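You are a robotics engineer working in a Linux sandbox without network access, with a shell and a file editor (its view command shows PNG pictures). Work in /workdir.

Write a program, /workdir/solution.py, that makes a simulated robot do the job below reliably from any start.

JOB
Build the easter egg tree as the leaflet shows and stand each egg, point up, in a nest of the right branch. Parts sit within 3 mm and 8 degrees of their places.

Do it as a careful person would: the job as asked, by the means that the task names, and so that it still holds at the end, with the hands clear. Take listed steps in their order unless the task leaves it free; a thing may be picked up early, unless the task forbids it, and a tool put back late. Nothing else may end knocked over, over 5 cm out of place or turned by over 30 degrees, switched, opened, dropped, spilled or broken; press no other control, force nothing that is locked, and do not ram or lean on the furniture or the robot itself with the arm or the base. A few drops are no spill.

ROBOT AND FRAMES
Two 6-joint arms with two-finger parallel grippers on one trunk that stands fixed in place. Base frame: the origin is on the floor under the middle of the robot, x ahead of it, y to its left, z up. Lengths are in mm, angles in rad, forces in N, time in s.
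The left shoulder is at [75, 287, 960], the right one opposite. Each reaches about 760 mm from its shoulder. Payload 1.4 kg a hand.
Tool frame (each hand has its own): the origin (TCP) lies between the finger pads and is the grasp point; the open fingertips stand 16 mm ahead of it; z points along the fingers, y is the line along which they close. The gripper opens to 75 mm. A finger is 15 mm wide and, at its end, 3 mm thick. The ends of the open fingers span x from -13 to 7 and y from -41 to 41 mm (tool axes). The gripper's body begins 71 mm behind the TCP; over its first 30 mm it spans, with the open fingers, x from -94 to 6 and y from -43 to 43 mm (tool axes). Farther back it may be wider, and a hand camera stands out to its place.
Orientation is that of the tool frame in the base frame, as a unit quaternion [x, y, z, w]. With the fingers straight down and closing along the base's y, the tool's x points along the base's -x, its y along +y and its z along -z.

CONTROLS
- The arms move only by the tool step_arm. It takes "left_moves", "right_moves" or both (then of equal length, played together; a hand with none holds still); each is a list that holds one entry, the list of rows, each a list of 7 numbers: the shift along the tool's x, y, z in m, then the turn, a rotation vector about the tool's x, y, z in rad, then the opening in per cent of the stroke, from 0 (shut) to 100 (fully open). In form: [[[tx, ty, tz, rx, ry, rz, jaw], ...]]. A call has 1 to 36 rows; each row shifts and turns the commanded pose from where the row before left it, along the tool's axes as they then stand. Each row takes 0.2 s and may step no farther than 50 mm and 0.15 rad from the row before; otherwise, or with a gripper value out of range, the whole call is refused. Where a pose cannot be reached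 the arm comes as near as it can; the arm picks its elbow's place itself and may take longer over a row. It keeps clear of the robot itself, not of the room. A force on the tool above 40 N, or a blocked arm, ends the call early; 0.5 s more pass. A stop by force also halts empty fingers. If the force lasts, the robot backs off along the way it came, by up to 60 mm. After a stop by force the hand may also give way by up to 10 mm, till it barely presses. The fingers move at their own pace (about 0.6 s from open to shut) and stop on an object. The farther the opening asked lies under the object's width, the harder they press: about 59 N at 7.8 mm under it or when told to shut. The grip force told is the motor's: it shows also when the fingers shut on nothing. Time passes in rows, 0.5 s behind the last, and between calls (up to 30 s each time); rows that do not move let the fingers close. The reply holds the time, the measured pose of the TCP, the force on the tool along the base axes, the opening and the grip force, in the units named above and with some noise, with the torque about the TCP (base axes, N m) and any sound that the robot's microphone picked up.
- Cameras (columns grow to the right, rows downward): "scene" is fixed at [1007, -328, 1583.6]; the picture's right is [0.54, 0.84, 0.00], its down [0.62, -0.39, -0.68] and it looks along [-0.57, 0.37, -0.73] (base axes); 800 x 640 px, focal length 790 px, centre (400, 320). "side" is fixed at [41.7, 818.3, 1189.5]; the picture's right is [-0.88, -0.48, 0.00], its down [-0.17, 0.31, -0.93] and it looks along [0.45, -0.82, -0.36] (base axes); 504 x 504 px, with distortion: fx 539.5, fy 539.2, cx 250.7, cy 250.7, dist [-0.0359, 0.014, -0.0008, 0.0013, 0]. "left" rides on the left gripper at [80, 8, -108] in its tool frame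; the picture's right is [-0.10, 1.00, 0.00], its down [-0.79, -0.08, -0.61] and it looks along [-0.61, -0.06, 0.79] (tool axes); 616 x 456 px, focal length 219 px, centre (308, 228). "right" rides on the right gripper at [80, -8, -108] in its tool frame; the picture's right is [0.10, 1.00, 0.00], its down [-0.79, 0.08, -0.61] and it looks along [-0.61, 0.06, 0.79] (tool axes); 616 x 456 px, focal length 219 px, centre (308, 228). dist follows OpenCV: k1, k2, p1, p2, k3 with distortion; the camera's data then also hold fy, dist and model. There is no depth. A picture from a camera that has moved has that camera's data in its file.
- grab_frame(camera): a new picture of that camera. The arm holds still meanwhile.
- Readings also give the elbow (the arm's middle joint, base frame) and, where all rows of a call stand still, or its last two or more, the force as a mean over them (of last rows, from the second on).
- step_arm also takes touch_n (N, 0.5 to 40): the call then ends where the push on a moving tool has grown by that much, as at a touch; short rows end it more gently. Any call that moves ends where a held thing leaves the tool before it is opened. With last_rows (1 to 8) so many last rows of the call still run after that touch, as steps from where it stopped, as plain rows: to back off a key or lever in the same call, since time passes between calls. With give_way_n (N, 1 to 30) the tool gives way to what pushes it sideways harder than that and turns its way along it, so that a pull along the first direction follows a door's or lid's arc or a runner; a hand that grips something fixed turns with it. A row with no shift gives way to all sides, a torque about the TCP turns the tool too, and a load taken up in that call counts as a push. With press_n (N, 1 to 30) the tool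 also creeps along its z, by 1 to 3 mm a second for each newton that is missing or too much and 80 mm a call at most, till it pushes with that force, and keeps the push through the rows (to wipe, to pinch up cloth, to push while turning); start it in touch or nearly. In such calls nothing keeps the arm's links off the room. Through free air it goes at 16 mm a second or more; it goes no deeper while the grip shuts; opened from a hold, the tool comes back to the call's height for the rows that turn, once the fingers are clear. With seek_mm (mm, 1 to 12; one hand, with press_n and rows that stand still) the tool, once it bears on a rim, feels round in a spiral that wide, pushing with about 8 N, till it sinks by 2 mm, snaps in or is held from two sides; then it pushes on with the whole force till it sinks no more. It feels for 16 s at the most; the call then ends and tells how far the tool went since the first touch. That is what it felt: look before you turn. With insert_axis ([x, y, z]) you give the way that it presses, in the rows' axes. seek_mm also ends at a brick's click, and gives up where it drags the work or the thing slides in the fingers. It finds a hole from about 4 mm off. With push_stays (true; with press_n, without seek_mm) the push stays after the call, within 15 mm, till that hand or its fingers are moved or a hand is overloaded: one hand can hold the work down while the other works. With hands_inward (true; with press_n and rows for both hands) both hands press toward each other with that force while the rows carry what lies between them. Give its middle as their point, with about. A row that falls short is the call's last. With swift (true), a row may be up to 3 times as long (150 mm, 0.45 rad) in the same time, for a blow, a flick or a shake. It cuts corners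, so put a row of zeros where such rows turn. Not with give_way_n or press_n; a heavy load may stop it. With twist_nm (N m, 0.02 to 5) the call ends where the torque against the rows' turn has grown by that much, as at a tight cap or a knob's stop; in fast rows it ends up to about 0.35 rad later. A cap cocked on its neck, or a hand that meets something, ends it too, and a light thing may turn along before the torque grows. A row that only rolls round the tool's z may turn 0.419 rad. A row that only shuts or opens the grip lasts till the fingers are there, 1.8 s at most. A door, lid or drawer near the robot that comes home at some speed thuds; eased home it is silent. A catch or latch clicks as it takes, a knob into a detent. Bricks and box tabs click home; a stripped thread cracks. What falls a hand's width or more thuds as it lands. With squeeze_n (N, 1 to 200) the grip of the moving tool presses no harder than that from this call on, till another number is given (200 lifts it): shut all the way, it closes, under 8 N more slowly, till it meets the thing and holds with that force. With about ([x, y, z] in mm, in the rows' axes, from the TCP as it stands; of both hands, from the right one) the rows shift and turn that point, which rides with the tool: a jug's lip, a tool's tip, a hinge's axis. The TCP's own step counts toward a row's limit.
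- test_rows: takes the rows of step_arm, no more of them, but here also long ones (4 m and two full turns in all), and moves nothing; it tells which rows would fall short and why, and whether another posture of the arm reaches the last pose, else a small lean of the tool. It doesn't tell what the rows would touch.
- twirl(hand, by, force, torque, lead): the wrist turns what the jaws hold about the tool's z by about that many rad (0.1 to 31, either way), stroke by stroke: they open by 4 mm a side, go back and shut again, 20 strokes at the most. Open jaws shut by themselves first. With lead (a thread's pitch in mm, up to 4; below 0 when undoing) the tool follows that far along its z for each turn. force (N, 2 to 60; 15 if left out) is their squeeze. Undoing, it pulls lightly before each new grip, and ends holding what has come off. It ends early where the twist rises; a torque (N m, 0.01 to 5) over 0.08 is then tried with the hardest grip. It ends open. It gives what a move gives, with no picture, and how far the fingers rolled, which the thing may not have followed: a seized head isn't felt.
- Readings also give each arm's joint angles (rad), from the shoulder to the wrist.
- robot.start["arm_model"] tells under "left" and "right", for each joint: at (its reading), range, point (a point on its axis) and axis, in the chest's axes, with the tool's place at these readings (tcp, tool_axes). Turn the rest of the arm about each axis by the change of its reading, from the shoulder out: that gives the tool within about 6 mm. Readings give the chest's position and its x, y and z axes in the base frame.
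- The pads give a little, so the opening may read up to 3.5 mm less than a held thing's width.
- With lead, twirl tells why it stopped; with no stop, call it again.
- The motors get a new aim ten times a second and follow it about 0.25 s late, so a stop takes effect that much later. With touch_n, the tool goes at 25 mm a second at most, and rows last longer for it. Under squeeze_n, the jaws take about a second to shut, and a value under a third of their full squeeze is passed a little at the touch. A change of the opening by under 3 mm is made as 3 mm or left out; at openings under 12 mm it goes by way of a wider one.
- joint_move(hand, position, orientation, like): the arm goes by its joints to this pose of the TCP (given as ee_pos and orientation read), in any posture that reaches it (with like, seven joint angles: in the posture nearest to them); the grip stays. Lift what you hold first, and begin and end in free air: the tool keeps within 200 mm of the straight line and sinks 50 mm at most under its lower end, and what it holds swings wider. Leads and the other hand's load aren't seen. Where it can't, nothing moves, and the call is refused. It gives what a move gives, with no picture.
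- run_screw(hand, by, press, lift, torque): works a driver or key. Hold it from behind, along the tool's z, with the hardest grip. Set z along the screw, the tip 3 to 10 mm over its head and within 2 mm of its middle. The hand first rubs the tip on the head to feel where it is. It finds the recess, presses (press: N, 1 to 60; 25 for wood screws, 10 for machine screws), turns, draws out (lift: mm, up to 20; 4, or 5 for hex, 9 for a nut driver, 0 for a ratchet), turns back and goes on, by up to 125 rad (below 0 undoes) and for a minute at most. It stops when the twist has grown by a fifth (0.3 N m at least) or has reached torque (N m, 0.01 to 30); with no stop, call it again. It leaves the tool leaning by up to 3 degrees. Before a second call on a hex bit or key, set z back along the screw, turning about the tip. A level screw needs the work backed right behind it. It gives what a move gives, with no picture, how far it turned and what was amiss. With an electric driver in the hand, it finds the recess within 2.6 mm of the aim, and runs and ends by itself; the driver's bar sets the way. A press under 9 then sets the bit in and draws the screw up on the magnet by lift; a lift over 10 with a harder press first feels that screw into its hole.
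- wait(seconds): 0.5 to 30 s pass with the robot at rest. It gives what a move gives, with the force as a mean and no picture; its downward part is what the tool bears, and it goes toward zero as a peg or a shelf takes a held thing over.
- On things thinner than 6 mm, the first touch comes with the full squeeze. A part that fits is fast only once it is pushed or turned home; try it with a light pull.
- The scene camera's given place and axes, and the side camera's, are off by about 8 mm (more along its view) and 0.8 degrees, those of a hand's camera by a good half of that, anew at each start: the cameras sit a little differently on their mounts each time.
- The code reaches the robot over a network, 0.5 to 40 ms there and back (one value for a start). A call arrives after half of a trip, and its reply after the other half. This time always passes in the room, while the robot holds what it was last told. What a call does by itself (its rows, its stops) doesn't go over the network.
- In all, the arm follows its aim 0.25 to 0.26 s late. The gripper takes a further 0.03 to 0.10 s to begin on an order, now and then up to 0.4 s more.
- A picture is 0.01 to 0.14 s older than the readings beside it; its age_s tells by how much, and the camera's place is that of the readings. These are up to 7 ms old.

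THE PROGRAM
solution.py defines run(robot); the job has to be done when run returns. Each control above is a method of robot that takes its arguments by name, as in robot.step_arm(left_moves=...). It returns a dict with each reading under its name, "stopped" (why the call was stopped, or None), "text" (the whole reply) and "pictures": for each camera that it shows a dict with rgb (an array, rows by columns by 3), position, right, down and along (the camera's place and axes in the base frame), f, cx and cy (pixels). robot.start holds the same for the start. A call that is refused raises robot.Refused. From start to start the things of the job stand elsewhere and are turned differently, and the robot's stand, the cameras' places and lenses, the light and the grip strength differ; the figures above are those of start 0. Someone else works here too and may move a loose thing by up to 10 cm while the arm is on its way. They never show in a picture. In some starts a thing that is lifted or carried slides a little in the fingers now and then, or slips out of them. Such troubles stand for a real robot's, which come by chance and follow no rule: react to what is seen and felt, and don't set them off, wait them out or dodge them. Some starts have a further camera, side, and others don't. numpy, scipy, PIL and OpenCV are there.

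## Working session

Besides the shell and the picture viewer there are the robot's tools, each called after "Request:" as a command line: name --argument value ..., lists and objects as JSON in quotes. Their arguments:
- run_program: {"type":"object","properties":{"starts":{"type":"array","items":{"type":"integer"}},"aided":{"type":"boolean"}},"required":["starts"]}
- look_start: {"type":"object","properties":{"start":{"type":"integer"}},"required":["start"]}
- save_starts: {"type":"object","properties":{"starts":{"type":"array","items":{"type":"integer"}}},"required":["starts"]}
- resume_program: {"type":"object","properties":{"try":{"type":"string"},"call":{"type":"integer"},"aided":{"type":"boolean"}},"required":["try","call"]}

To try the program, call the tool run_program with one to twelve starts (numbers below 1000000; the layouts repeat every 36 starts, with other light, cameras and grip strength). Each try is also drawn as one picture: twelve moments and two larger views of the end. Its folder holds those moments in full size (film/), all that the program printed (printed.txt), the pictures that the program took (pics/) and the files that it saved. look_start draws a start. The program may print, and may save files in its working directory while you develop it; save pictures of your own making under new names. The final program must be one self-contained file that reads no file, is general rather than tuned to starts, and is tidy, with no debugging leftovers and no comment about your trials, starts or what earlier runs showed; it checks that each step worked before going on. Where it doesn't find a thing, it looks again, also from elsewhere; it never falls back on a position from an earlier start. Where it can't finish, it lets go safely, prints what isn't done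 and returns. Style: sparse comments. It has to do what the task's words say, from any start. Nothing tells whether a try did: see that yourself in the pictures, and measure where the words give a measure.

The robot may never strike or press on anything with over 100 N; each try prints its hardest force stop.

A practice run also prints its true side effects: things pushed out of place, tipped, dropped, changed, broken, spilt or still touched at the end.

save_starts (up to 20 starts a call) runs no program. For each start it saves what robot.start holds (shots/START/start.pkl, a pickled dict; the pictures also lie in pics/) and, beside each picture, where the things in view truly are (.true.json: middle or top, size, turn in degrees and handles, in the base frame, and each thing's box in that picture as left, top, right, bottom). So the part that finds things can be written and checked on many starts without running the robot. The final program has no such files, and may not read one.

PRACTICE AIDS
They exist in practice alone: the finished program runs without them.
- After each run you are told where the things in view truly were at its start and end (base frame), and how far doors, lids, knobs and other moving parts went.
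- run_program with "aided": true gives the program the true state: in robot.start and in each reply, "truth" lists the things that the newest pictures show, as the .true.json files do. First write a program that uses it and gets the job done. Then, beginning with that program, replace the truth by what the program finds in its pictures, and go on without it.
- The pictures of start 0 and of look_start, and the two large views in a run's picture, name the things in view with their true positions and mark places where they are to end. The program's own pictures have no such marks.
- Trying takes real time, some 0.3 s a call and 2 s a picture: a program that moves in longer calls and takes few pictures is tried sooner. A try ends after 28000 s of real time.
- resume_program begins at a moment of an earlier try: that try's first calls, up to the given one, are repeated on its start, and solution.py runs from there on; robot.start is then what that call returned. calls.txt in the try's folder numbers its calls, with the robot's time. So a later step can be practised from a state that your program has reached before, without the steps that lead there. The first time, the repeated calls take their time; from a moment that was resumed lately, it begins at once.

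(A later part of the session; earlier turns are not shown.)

View /workdir/dev/a.png

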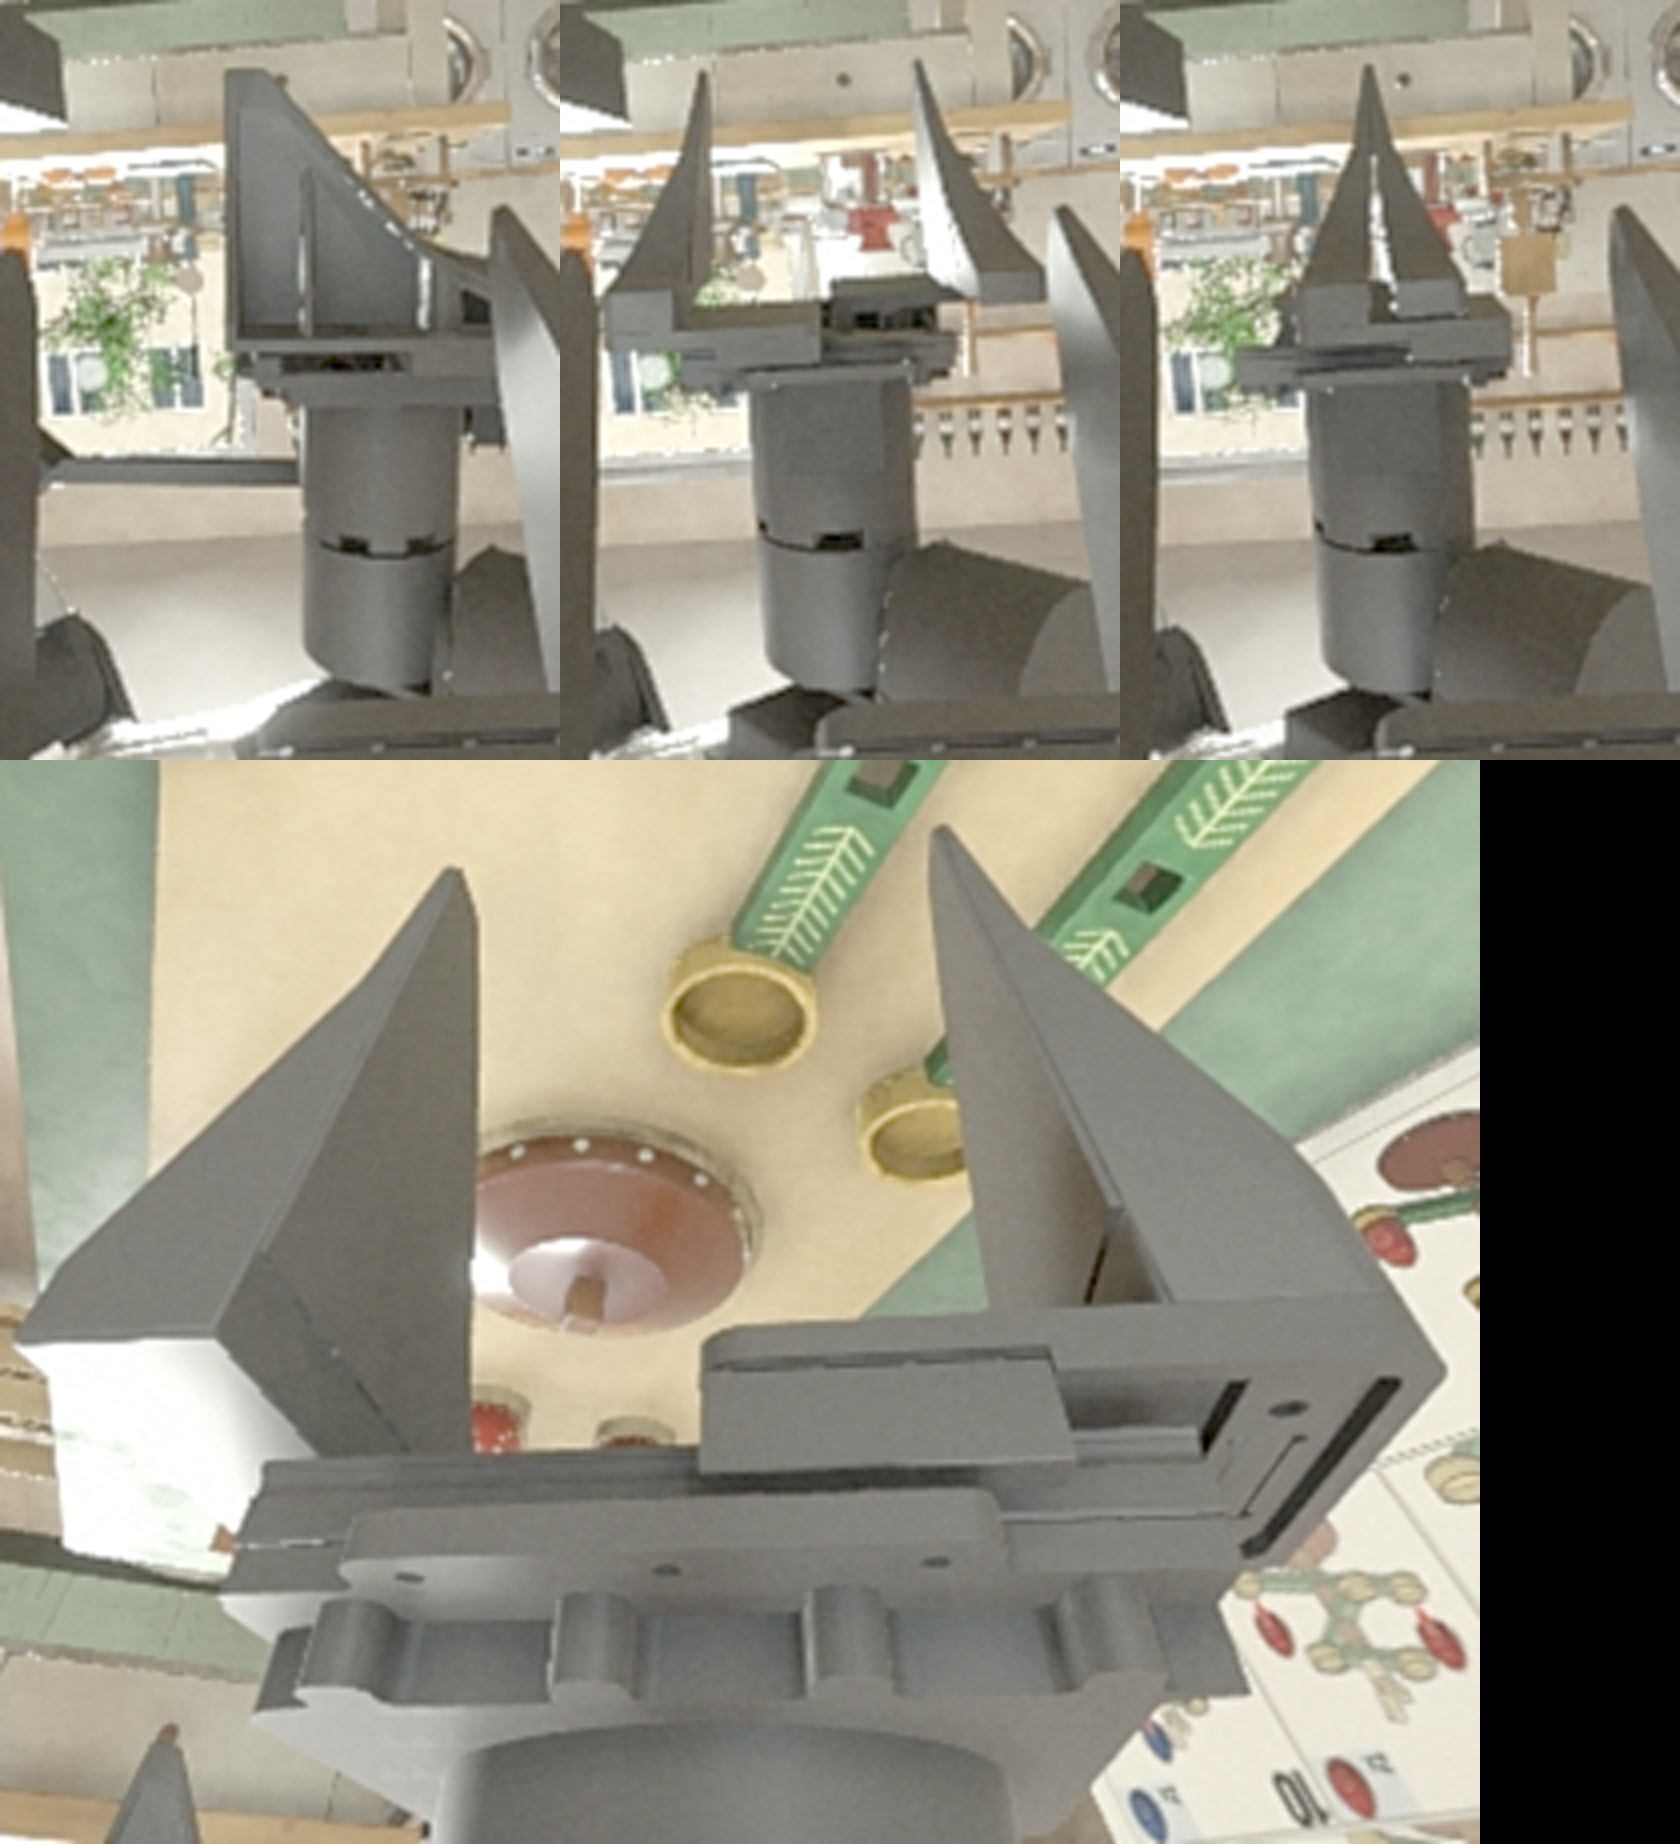

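```bash
cd /workdir; ls . dev src runs; cat src/a_geom.py src/b_shapes.py
```

```text
.:
dev
pics
runs
shots
solution.py
src
start0

dev:
a.png
b.png
base0.py
base1.py
cams.pkl
cams0.pkl
fk.py
kin.py
leaf.png
lg.py
list.py
m_scene0.png
m_scene1.png
m_scene2.png
mont.py
px.pkl
t1.py
t2.py
t3.py
t4.py
v0.py

runs:
003_start0
004_start13
004_start2
004_start27
004_start4

src:
a_geom.py
b_shapes.py
import cv2
import numpy as np
from scipy import ndimage
from scipy.spatial import ConvexHull
from scipy.spatial.transform import Rotation

DEG = np.pi / 180
UP = np.array([0.0, 0.0, 1.0])


# ---------------------------------------------------------------- poses

def turn(axis, angle):
    c, s = np.cos(angle), np.sin(angle)
    i, j = (axis + 1) % 3, (axis + 2) % 3
    R = np.eye(3)
    R[i, i] = R[j, j] = c
    R[j, i], R[i, j] = s, -s
    return R


def pose(p=(0, 0, 0), R=np.eye(3)):
    T = np.eye(4)
    T[:3, :3], T[:3, 3] = R, p
    return T


def upright(p, yaw=0.0):
    return pose(p, turn(2, yaw))


def inv(T):
    return pose(-T[:3, :3].T @ T[:3, 3], T[:3, :3].T)


def apply(T, points):
    return np.asarray(points) @ T[:3, :3].T + T[:3, 3]


def rotvec(R):
    return Rotation.from_matrix(R).as_rotvec()


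def nudged(T, d):
    """T shifted by d[:3] and turned about its own origin by d[3:], both in base axes."""
    return pose(T[:3, 3] + d[:3], Rotation.from_rotvec(d[3:]).as_matrix() @ T[:3, :3])


def between(A, B):
    return np.r_[B[:3, 3] - A[:3, 3], rotvec(B[:3, :3] @ A[:3, :3].T)]


def shifted(T, d):
    return pose(T[:3, 3] + d, T[:3, :3])


def lean(T):
    return np.arccos(np.clip(T[2, 2], -1, 1))


def heading(T):
    return np.arctan2(T[1, 0] - T[0, 1], T[0, 0] + T[1, 1])


def wrap(angle, period=2 * np.pi):
    return (angle + period / 2) % period - period / 2


def unit(v):
    return v / np.maximum(np.linalg.norm(v, axis=-1, keepdims=True), 1e-9)


def skew(v):
    return np.array([[0, -v[2], v[1]], [v[2], 0, -v[0]], [-v[1], v[0], 0]])
# ---------------------------------------------------------------- shapes (mm)

class Solid:
    """A convex piece of one stuff. Edges below `floor` are not looked for in pictures."""

    def __init__(self, points, stuff, floor=-np.inf, marks=()):
        points = np.asarray(points, float)
        hull = ConvexHull(points)
        self.planes, face = np.unique(hull.equations.round(4), axis=0, return_inverse=True)
        ends, faces = [], []
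        for i, (corners, others) in enumerate(zip(hull.simplices, hull.neighbors)):
            for k, j in enumerate(others):
                if i < j and face[i] != face[j]:
                    ends.append(np.delete(corners, k))
                    faces.append((face[i], face[j]))
        self.ends, self.faces = points[np.array(ends)], np.array(faces)
        normals = self.planes[self.faces, :3]
        self.sharp = (normals[:, 0] * normals[:, 1]).sum(1) < 0.7
        self.points, self.stuff, self.floor = points[hull.vertices], stuff, floor
        self.marks = np.array([pair for loop in marks for pair in zip(loop, np.roll(loop, 1, 0))]).reshape(-1, 2, 3)
        self.centre = (points.min(0) + points.max(0)) / 2
        self.radius = np.linalg.norm(points - self.centre, axis=1).max()


def box(x, y, z):
    return [(a, b, c) for a in x for b in y for c in z]


def circle(r, z, x=0.0, n=28):
    a = np.arange(n) * 2 * np.pi / n
    return np.c_[x + r * np.cos(a), r * np.sin(a), np.full(n, float(z))]


def lathe(profile, x=0.0, n=28):
    return np.concatenate([circle(r, z, x, n) for r, z in profile])


def square(half, z):
    return np.array([(half, half, z), (-half, half, z), (-half, -half, z), (half, -half, z)])


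def peg(z0, z1):
    return Solid(box((-PEG, PEG), (-PEG, PEG), (z0, z1)), 'trunk')


def branch_shape(reach):
    bar = Solid(box((21 - reach, reach - 21), (-BAR, BAR), (0, BAR_TOP)), 'branch', marks=[square(7, BAR_TOP)])
    nests = [Solid(lathe([(23, 0), (23, NEST_TOP)], x), 'nest', marks=[circle(19.5, NEST_TOP, x)])
             for x in (-reach, reach)]
    return [bar] + nests


def egg_shape(stuff):
    a = np.linspace(0.15, np.pi - 0.15, 13)
    return [Solid(lathe(zip(20.9 * np.sin(a) * (1 + 0.12 * np.cos(a)), 27.5 - 27.5 * np.cos(a)), n=20), stuff, 12)]


PEG, BAR, BAR_TOP, NEST_TOP = 6.0, 12.0, 12.0, 17.0
FOOT_TOP, TRUNK_TOP = 26.0, 34.0
REACH = {'long branch': 110.0, 'middle branch': 85.0, 'short branch': 57.0}
SHAPES = {
    'board': [Solid(box((-150, 150), (-370, 370), (-12, 0)), 'board')],
    'foot': [Solid(lathe([(60, 0), (60, 12), (28, FOOT_TOP)], n=48), 'foot', 9), peg(FOOT_TOP, 42)],
    'trunk piece': [Solid(lathe([(13.5, 0), (13.5, TRUNK_TOP)]), 'trunk'), peg(TRUNK_TOP, 62)],
    **{name: branch_shape(reach) for name, reach in REACH.items()},
    **{stuff + ' egg': egg_shape(stuff) for stuff in ('red', 'blue', 'yellow')},
}


class Thing:
    def __init__(self, kind, T, solids=None):
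        self.kind, self.T = kind, T
        self.solids = SHAPES[kind] if solids is None else solids


def cast(things, eye, rays):
    """Where rays from the eye first meet the things: depth, thing, stuff and surface normal."""
    n = len(rays)
    depth, owner, normal = np.full(n, np.inf), np.full(n, -1), np.zeros((n, 3))
    stuff = np.full(n, 'table', object)
    for index, thing in enumerate(things):
        R = thing.T[:3, :3]
        origin, local = (eye - thing.T[:3, 3]) @ R, rays @ R
        for solid in thing.solids:
            to = solid.centre - origin
            near = np.flatnonzero(to @ to - np.maximum(local @ to, 0) ** 2 < solid.radius ** 2)
            if not len(near):
                continue
            slope = local[near] @ solid.planes[:, :3].T
            t = -(solid.planes[:, :3] @ origin + solid.planes[:, 3]) / np.where(slope == 0, 1e-12, slope)
            enter = np.where(slope < 0, t, -np.inf)
            first = enter.max(1)
            hit = (first < np.where(slope < 0, np.inf, t).min(1)) & (first > 0) & (first < depth[near])
            k = near[hit]
            depth[k], owner[k], stuff[k] = first[hit], index, solid.stuff
            normal[k] = solid.planes[enter[hit].argmax(1), :3] @ R.T
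    return depth, owner, stuff, normal
```

```bash
cd /workdir; cat dev/kin.py dev/base1.py dev/v0.py dev/lg.py
```

```text
import numpy as np
from scipy.spatial.transform import Rotation as Rot
np.set_printoptions(precision=2,suppress=True,linewidth=200)
def turn(axis,a):
    c,s=np.cos(a),np.sin(a);i,j=(axis+1)%3,(axis+2)%3
    R=np.eye(3);R[i,i]=R[j,j]=c;R[j,i]=s;R[i,j]=-s;return R
def pose(R=np.eye(3),p=(0,0,0)):
    T=np.eye(4);T[:3,:3]=R;T[:3,3]=p;return T
def inv(T): return pose(T[:3,:3].T,-T[:3,:3].T@T[:3,3])
BASE={'left':np.array([60.,300,960]),'right':np.array([60.,-300,960])}
L1,L2,L3,BEND=264.,252.24,74.,0.24017
TCP=np.array([44.,0,166.3])
def fk(h,q):
    Z=turn(2,q[0]);a2=q[1];a3=q[1]+q[2]-BEND;a4=q[1]+q[2]+q[3]
    W=BASE[h]+Z@[20+L1*np.sin(a2)+L2*np.sin(a3)+L3*np.sin(a4),0,L1*np.cos(a2)+L2*np.cos(a3)+L3*np.cos(a4)]
    R=Z@turn(1,a4)@turn(0,q[4])@turn(2,q[5])
    return pose(R,W+R@TCP)
def ik(h,T):
    R=T[:3,:3];W=T[:3,3]-R@TCP-BASE[h]
    q0=np.arctan2(W[1],W[0]);M=turn(2,q0).T@R
    q4=-np.arcsin(M[1,2]);a4=np.arctan2(M[0,2],M[2,2])%(2*np.pi);q5=np.arctan2(M[1,0],M[1,1])
    r=np.hypot(W[0],W[1])-20-L3*np.sin(a4);z=W[2]-L3*np.cos(a4)
    c=(r*r+z*z-L1*L1-L2*L2)/(2*L1*L2)
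    if abs(c)>1: return None
    b=np.arccos(c);q1=np.arctan2(r,z)-np.arctan2(L2*np.sin(b),L1+L2*np.cos(b))
    return np.array([q0,q1,b+BEND,a4-q1-b-BEND,q4,q5])
def readq(r,h):
    j=r[h+'_joint angles'];s=1 if h=='right' else -1
    return np.array([s*j[0],j[1],j[3],j[4],s*(j[5]-np.pi/2),s*j[6]])
def readT(r,h): return pose(Rot.from_quat(r[h+'_orientation']).as_matrix(),r[h+'_ee_pos'])
def jac(h,q):
    T=fk(h,q);J=np.zeros((6,6))
    for i in range(6):
        U=fk(h,q+1e-6*np.eye(6)[i]);J[:3,i]=(U[:3,3]-T[:3,3])/1e-6;J[3:,i]=Rot.from_matrix(U[:3,:3]@T[:3,:3].T).as_rotvec()/1e-6
    return J
import pickle, time
LOG=[]
def keep(tag,r,**kw):
    d={k:v for k,v in r.items()}
    d['tag']=tag; d.update(kw); LOG.append(d)
def dump():
    pickle.dump(LOG,open('log.pkl','wb'))
DOWN=np.diag([-1.,1,-1])
LO=np.array([-2.5,-1.5,.36,-1.50,-1.5,-2.0]);HI=np.array([2.5,2.0,3.0,1.50,1.5,2.0])
def tool(p,az=0,tilt=0,roll=0):
    return pose(turn(2,np.radians(az))@turn(1,-np.radians(tilt))@turn(0,np.radians(roll))@DOWN,p)
def ok(h,T):
    q=ik(h,T)
    return q is not None and (q>LO).all() and (q<HI).all()
class Arm:
    def __init__(s,robot,name):
        s.robot,s.name=robot,name; s.r=robot.start; s.cmd=readT(s.r,name); s.jaw=100
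    def path(s,Ts,hold=2,tag='',**kw):
        rows=[]
        for T in Ts:
            D=inv(s.cmd)@T; rows.append([*map(float,D[:3,3]/1000),*map(float,Rot.from_matrix(D[:3,:3]).as_rotvec()),s.jaw]); s.cmd=T
        rows+=[[0,0,0,0,0,0,s.jaw]]*hold
        for i in range(0,len(rows),36):
            r=s.robot.step_arm(**{s.name+'_moves':[rows[i:i+36]]},**kw)
        s.r=r; keep(tag,r,cmd=s.cmd.copy(),hand=s.name)
        qc=ik(s.name,s.cmd)
        print(s.name,tag,'t',r['time'],s.cmd[:3,3],'err',readT(r,s.name)[:3,3]-s.cmd[:3,3],'e',None if qc is None else np.round(1000*(qc-readq(r,s.name))),r[s.name+'_grip_width'],r['stopped'],[(k,r[k]) for k in r if 'reach' in k or 'sound' in k])
        return r
    def go(s,T,step=40,rot=0.13,jaw=None,**kw):
        if jaw is not None: s.jaw=jaw
        if not ok(s.name,T): print('unreachable',s.name,T[:3,3],ik(s.name,T)); return None
        q0,q1=ik(s.name,s.cmd),ik(s.name,T)
        n=1
        while True:
            Ts=[fk(s.name,q0+(q1-q0)*(i/n)) for i in range(n+1)]
            if all(np.linalg.norm(a[:3,3]-b[:3,3])<step and Rot.from_matrix(a[:3,:3].T@b[:3,:3]).magnitude()<rot for a,b in zip(Ts,Ts[1:])): break
            n+=1
        return s.path(Ts[1:],**kw)
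    def look(s,tag='',cam=None):
        r=s.robot.grab_frame(camera=cam or s.name); keep(tag,{**s.r,**r},hand=s.name); return r
    def see(s,T,tag=''):
        if s.go(T,tag=tag) is not None: s.look(tag)
exec(open('/workdir/src/a_geom.py').read());exec(open('/workdir/src/b_shapes.py').read())
import pickle,json
from lg import *
np.set_printoptions(precision=2,suppress=True,linewidth=200)
class View:
    def __init__(s,p):
        s.rgb=p['rgb'];s.f=p['f'];s.c=np.array([p['cx'],p['cy']])-0.5
        R=Rotation.from_matrix(np.c_[p['right'],p['down'],p['along']]).as_matrix()
        s.T=pose(p['position'],R);s.T0=s.T.copy()
        s.img=cv2.GaussianBlur(s.rgb.astype(np.float32),(0,0),0.6)
    def project(s,X):
        c=apply(inv(s.T),X);return c[...,:2]/np.maximum(c[...,2:],1e-3)*s.f+s.c
    def rays(s,u):
        return unit(np.c_[(u-s.c)/s.f,np.ones(len(u))])@s.T[:3,:3].T
def edges(view,things,who,gap=3.0):
    eye=view.T[:3,3];X=[];D=[];own=[]
    for i,t in enumerate(things):
        if t not in who: continue
        o=apply(inv(t.T),eye)
        for s in t.solids:
            front=(s.planes[:,:3]@o+s.planes[:,3]>0)[s.faces]
            e=np.concatenate([s.ends[(front[:,0]!=front[:,1])|(front.all(1)&s.sharp)],s.marks])
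            if not len(e): continue
            step=gap*max(np.linalg.norm(o-s.centre),100)/view.f
            cum=np.r_[0,np.cumsum(np.linalg.norm(e[:,1]-e[:,0],axis=1))]
            at=np.arange(step/2,cum[-1],step);k=np.searchsorted(cum,at)-1
            d=unit(e[k,1]-e[k,0]);x=e[k,0]+d*(at-cum[k])[:,None];ok=x[:,2]>s.floor
            X.append(apply(t.T,x[ok]));D.append(d[ok]@t.T[:3,:3].T);own.append(np.full(ok.sum(),i))
    X,D,own=map(np.concatenate,(X,D,own))
    u=view.project(X);h,w=view.rgb.shape[:2]
    ok=(apply(inv(view.T),X)[:,2]>20)&(u>4).all(1)&(u<[w-5,h-5]).all(1)
    X,D,own,u=X[ok],D[ok],own[ok],u[ok]
    t=unit(view.project(X+0.1*D)-u);n=np.c_[-t[:,1],t[:,0]]
    dist=np.linalg.norm(X-eye,axis=1)
    d,o,st,nr=cast(things,eye,view.rays(np.r_[u,u-1.2*n,u+1.2*n]));m=len(u)
    d,o,st,nr=d.reshape(3,m),o.reshape(3,m),st.reshape(3,m),nr.reshape(3,m,3)
    ok=(d[0]>dist-1.0)&((o[1]==own)|(o[2]==own))&~((o[1:]!=own)&(d[1:]<dist-8)).any(0)
    return dict(X=X[ok],own=own[ok],u=u[ok],n=n[ok],A=st[1,ok],B=st[2,ok])
def profiles(img,u,n,s):
    t=np.c_[-n[:,1],n[:,0]];out=0
    for k in (-1,0,1):
        P=((u+k*t)[:,None]+n[:,None]*s[None,:,None]).astype(np.float32)
        out=out+cv2.remap(img,P[...,0],P[...,1],cv2.INTER_LINEAR,borderMode=cv2.BORDER_REPLICATE)
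    return out/3
def measure(view,E,W,board_only=False):
    s=np.arange(-W-3,W+3.01,0.5);c=profiles(view.img,E['u'],E['n'],s)
    g=np.zeros(c.shape[:2]);g[:,1:-1]=np.linalg.norm(c[:,2:]-c[:,:-2],axis=2)
    sc=g.copy()
    rg=np.log((c[...,0]+5)/(c[...,1]+5))
    for A,B,sg in (('board','table',1),('table','board',-1)):
        k=(E['A']==A)&(E['B']==B)
        a=np.roll(rg,5,1)*sg;b=np.roll(rg,-5,1)*sg
        sc[k]*=((a*sg>0.02)&(b*sg<-0.04) if sg>0 else (a*sg<-0.04)&(b*sg>0.02))[k]
    sc*=np.exp(-0.5*(s/W)**2)*(abs(s)<=W)
    sc[:,1:-1]*=(g[:,1:-1]>=g[:,2:])&(g[:,1:-1]>=g[:,:-2])
    j=np.clip(sc.argmax(1),1,len(s)-2);i=np.arange(len(j))
    a,b,cc=g[i,j-1],g[i,j],g[i,j+1]
    off=s[j]+0.25*(a-cc)/np.minimum(a-2*b+cc,-1e-6)
    E['goal']=E['u']+E['n']*off[:,None];E['w']=np.clip(sc[i,j]/15,0,1)*(sc[i,j]>4)
    E['w'][E['A']==E['B']]*=0.5 if W<3 else 0
    return E
def fitcam(view,things,who,Ws,sig=(8,4)):
    for W in Ws:
        E=measure(view,edges(view,things,who),W)
        for it in range(5):
            r=((E['goal']-view.project(E['X']))*E['n']).sum(1)
            g=grad(view,E);J=-np.c_[g,np.cross(E['X']-view.T[:3,3],g)]
            w=E['w']/(1+(r/(W/4*(1,1,.7,.5,.5)[it]+.2))**2)
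            P=np.diag(np.r_[[1/sig[0]**2]*3,[1/(sig[1]*DEG)**2]*3])
            view.T=nudged(view.T,np.linalg.solve(J.T@(J*w[:,None])+P,J.T@(w*r)+P@between(view.T,view.T0)))
    E['r']=r;return E
def grad(view,E):
    c=apply(inv(view.T),E['X']);n=E['n']
    return (np.c_[n,-(n*c[:,:2]).sum(1)/c[:,2]]*view.f/c[:,2:])@view.T[:3,:3].T
def truth_things(tr):
    out=[]
    for o in tr:
        k=o['name'].replace(' easter','').replace('pale work ','').replace('egg tree ','').replace('wooden ','')
        if k not in SHAPES or o['tilt']>5: continue
        c=o['centre'];out.append(Thing(k,upright([c[0],c[1],752],0 if k=='board' else o['yaw']*DEG)))
    return out
CAM={h:pose([80,8*s,-108],Rotation.from_matrix(np.array([[-.1*s,1,0],[-.79,-.08*s,-.61],[-.61,-.06*s,.79]]).T).as_matrix()) for h,s in (('left',1),('right',-1))}
def rough_grip(w=75):
    return [Solid([(x,s*(w/2+y),z) for x,y,z in box((-15,10),(-4,8),(20,))+box((-95,10),(-4,30),(-71,))],'grip') for s in (-1,1)]+[Solid(box((-95,10),(-65,65),(-68,-160)),'grip')]
def overlay(view,E,scale=3,crop=None):
    a=cv2.resize(view.rgb,None,fx=scale,fy=scale,interpolation=cv2.INTER_CUBIC)
    u=view.project(E['X'])
    for p,w in zip(u,E.get('w',np.ones(len(u)))):
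        cv2.circle(a,tuple(np.round(((p+.5)*scale-.5)*8).astype(int)),8 if scale>2 else 5,(255,0,255) if w>0 else (0,255,255),-1,cv2.LINE_AA,3)
    if crop: a=a[int(crop[1]*scale):int(crop[3]*scale),int(crop[0]*scale):int(crop[2]*scale)]
    return a
import pickle,glob
def load(run):
    return pickle.load(open(glob.glob(f'/workdir/runs/{run}*/log.pkl')[0] if '/' not in run else run,'rb'))
def pics(L,tag=None):
    out=[]
    for r in L:
        for c,p in r.get('pictures',{}).items():
            if tag is None or r['tag'] in tag: out.append((r,c,p))
    return out
def sheet(ims,out='/workdir/dev/a.png',cols=2,scale=1.0,names=None):
    import cv2,numpy as np
    ims=[cv2.resize(a,None,fx=scale,fy=scale,interpolation=cv2.INTER_CUBIC if scale>1 else cv2.INTER_AREA) if scale!=1 else a.copy() for a in ims]
    w=max(a.shape[1] for a in ims);h=max(a.shape[0] for a in ims)
    M=np.zeros((h*((len(ims)+cols-1)//cols),w*cols,3),np.uint8)
    for i,a in enumerate(ims):
        a=np.ascontiguousarray(a)
        if names: cv2.putText(a,str(names[i]),(3,14),0,.5,(255,0,255),1)
        M[(i//cols)*h:(i//cols)*h+a.shape[0],(i%cols)*w:(i%cols)*w+a.shape[1]]=a
    cv2.imwrite(out,M[...,::-1])
```

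View /workdir/start0/pics/000_scene.png

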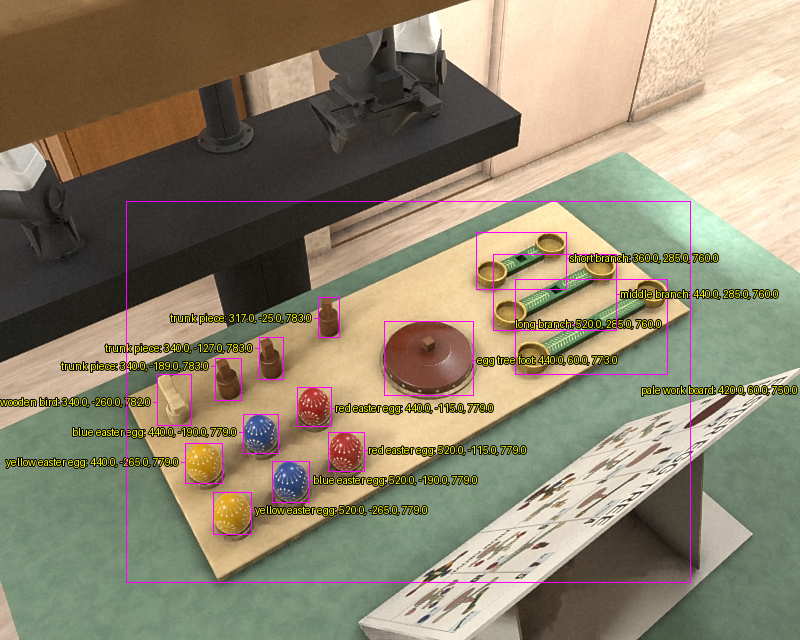

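View /workdir/dev/leaf.png

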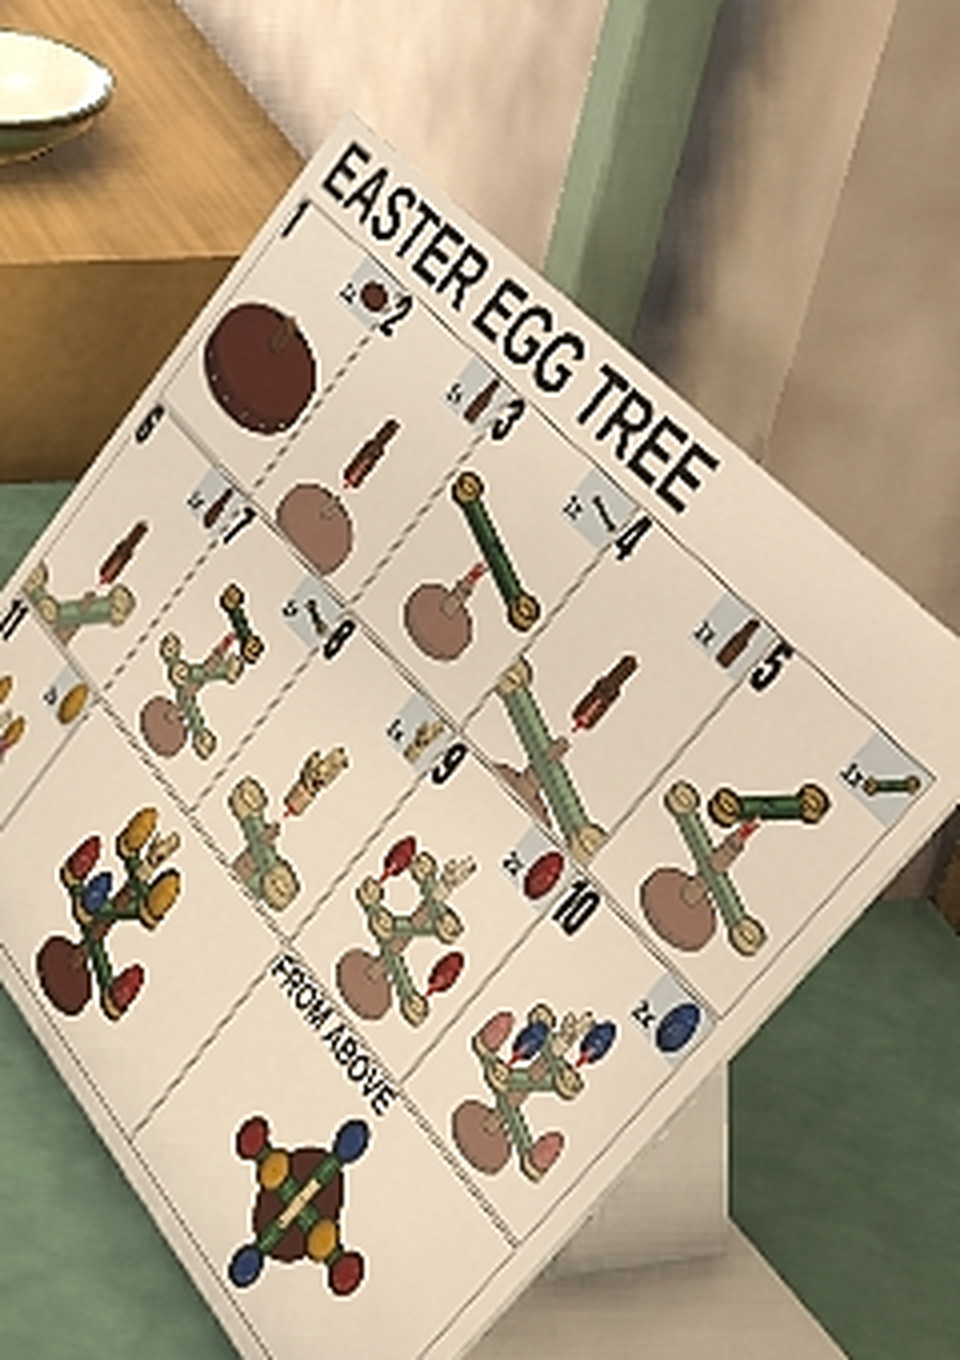

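```bash
cd /workdir; ls runs/003_start0/pics runs/004_start2/pics | head -80; cat shots/0/pics/000_scene.true.json | head -60; cat solution.py | tail -40
```

```text
runs/003_start0/pics:
000_left.json
000_left.png
000_right.json
000_right.png
000_scene.json
000_scene.png
000_side.json
000_side.png
008_left.json
008_left.png
010_left.json
010_left.png
012_left.json
012_left.png
014_left.json
014_left.png
017_left.json
017_left.png
019_left.json
019_left.png
021_left.json
021_left.png
025_left.json
025_left.png
028_left.json
028_left.png
031_left.json
031_left.png
034_left.json
034_left.png
037_right.json
037_right.png
039_right.json
039_right.png
041_right.json
041_right.png
044_right.json
044_right.png
046_right.json
046_right.png
050_right.json
050_right.png
051_scene.json
051_scene.png

runs/004_start2/pics:
000_left.json
000_left.png
000_right.json
000_right.png
000_scene.json
000_scene.png
000_side.json
000_side.png
002_left.json
002_left.png
004_right.json
004_right.png
005_scene.json
005_scene.png
007_right.json
007_right.png
010_right.json
010_right.png
012_right.json
012_right.png
014_right.json
014_right.png
017_right.json
017_right.png
019_right.json
019_right.png
023_right.json
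023_right.png
025_right.json
025_right.png
028_right.json
028_right.png
032_right.json
{"time_s": 0.0, "things": [{"name": "trunk piece", "centre": [317.0, -25.0, 783.0], "size": [27.0, 27.0, 62.0], "yaw": 142.0, "tilt": 0, "foot_top_z": [752.0, 814.0], "box": [318, 297, 339, 337]}, {"name": "long branch", "centre": [520.0, 285.0, 760.0], "size": [266.0, 46.0, 17.0], "yaw": -90.0, "tilt": 0, "foot_top_z": [752.0, 769.0], "box": [515, 279, 667, 374]}, {"name": "red easter egg", "centre": [520.0, -115.0, 779.0], "size": [42.0, 42.0, 55.0], "yaw": -90.0, "tilt": 0, "foot_top_z": [752.0, 807.0], "box": [328, 432, 364, 471]}, {"name": "red easter egg", "centre": [440.0, -115.0, 779.0], "size": [42.0, 42.0, 55.0], "yaw": -90.0, "tilt": 0, "foot_top_z": [752.0, 807.0], "box": [297, 387, 331, 426]}, {"name": "trunk piece", "centre": [340.0, -127.0, 783.0], "size": [27.0, 27.0, 62.0], "yaw": -90.0, "tilt": 0, "foot_top_z": [752.0, 814.0], "box": [259, 337, 283, 379]}, {"name": "middle branch", "centre": [440.0, 285.0, 760.0], "size": [216.0, 46.0, 17.0], "yaw": -90.0, "tilt": 0, "foot_top_z": [752.0, 769.0], "box": [493, 254, 616, 330]}, {"name": "blue easter egg", "centre": [520.0, -190.0, 779.0], "size": [42.0, 42.0, 55.0], "yaw": -90.0, "tilt": 0, "foot_top_z": [752.0, 807.0], "box": [272, 461, 309, 502]}, {"name": "blue easter egg", "centre": [440.0, -190.0, 779.0], "size": [42.0, 42.0, 55.0], "yaw": -90.0, "tilt": 0, "foot_top_z": [752.0, 807.0], "box": [243, 414, 278, 453]}, {"name": "trunk piece", "centre": [340.0, -189.0, 783.0], "size": [27.0, 27.0, 62.0], "yaw": -90.0, "tilt": 0, "foot_top_z": [752.0, 814.0], "box": [215, 358, 241, 400]}, {"name": "short branch", "centre": [360.0, 285.0, 760.0], "size": [160.0, 46.0, 17.0], "yaw": -90.0, "tilt": 0, "foot_top_z": [752.0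, 769.0], "box": [476, 232, 566, 289]}, {"name": "yellow easter egg", "centre": [520.0, -265.0, 779.0], "size": [42.0, 42.0, 55.0], "yaw": -90.0, "tilt": 0, "foot_top_z": [752.0, 807.0], "box": [213, 492, 251, 534]}, {"name": "yellow easter egg", "centre": [440.0, -265.0, 779.0], "size": [42.0, 42.0, 55.0], "yaw": -90.0, "tilt": 0, "foot_top_z": [752.0, 807.0], "box": [185, 443, 222, 483]}, {"name": "wooden bird", "centre": [340.0, -260.0, 782.0], "size": [27.0, 60.0, 59.0], "yaw": -90.0, "tilt": 0, "foot_top_z": [752.0, 811.0], "box": [157, 374, 191, 425]}, {"name": "egg tree foot", "centre": [440.0, 60.0, 773.0], "size": [120.0, 120.0, 42.0], "yaw": -90.0, "tilt": 0, "foot_top_z": [752.0, 794.0], "box": [384, 321, 473, 395]}, {"name": "pale work board", "centre": [420.0, 60.0, 750.0], "size": [740.0, 300.0, 20.0], "yaw": -90.0, "tilt": 0, "foot_top_z": [740.0, 760.0], "box": [126, 201, 690, 582]}]}    R.see(tool(B+[-70,-150,880],0,0),'r3')
    R.see(tool(B+[-20,-40,860],30,30),'foot')
    R.see(tool(B+[0,-10,850],0,30),'foot0')
    R.see(tool(B+[0,-10,860],90,20),'foot90')
    R.go(tool(B+[-70,-250,900],0,0))
    for o in tr:
        if o['tilt']>45:
            c=np.array(o['centre']);c[2]=850
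            for az in (0,70,-70):
                R.see(tool(c,az,0),'lying')
    R.go(tool(B+[-80,-320,900],0,0))
    R.see(tool(B+[-80,-345,835],90,45),'birdside')
    R.see(tool(B+[-80,-320,835],0,40),'birdback')
    R.go(tool(B+[-70,-250,900],0,0))
    L.see(tool(B+[-20,225,850],-60,0),'l1')
    L.see(tool(B+[-20,225,850],60,0),'l2')
    L.see(tool(B+[-20,160,830],0,35),'l3')
    L.see(tool(B+[0,40,850],-40,30),'foot')
    L.see(tool(B+[0,10,850],0,30),'foot0')
    L.see(tool(B+[0,20,860],-90,20),'foot90')
    L.go(tool(B+[-70,200,920],0,0))
    if abs(B[0]-420)<1 and abs(B[1]-60)<1:
        R.go(tool([330,-60,900],0,0),tag='model')
        L.see(tool([330,110,950],-90,60),'grip_side')
        R.go(tool([330,-90,900],90,0),tag='model'); L.look('grip_front')
        R.go(R.cmd,jaw=0,tag='shut',hold=4); L.look('grip_front_shut'); R.look('shut')
        R.go(R.cmd,jaw=35,tag='35',hold=4); R.look('35')
        R.go(R.cmd,jaw=100,tag='open')
        L.go(tool(B+[-70,250,920],0,0))
        R.go(tool(B+[0,-50,880],20,25),tag='id')
        q=ik('right',R.cmd)
        for rep in range(2):
            for sg in (1,-1):
                for i in range(6):
                    q=q+sg*np.array([.004,.009,-.009,.009,.006,.008])*(1,1.5)[rep]
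                    R.path([fk('right',q)],hold=1,tag='id')
                if rep==0: R.look('id')
        for i in range(3): R.r=robot.wait(seconds=3); keep('wait',R.r,cmd=R.cmd,hand='right'); print(readT(R.r,'right')[:3,3])
    print('ended',time.time())
    dump()
```

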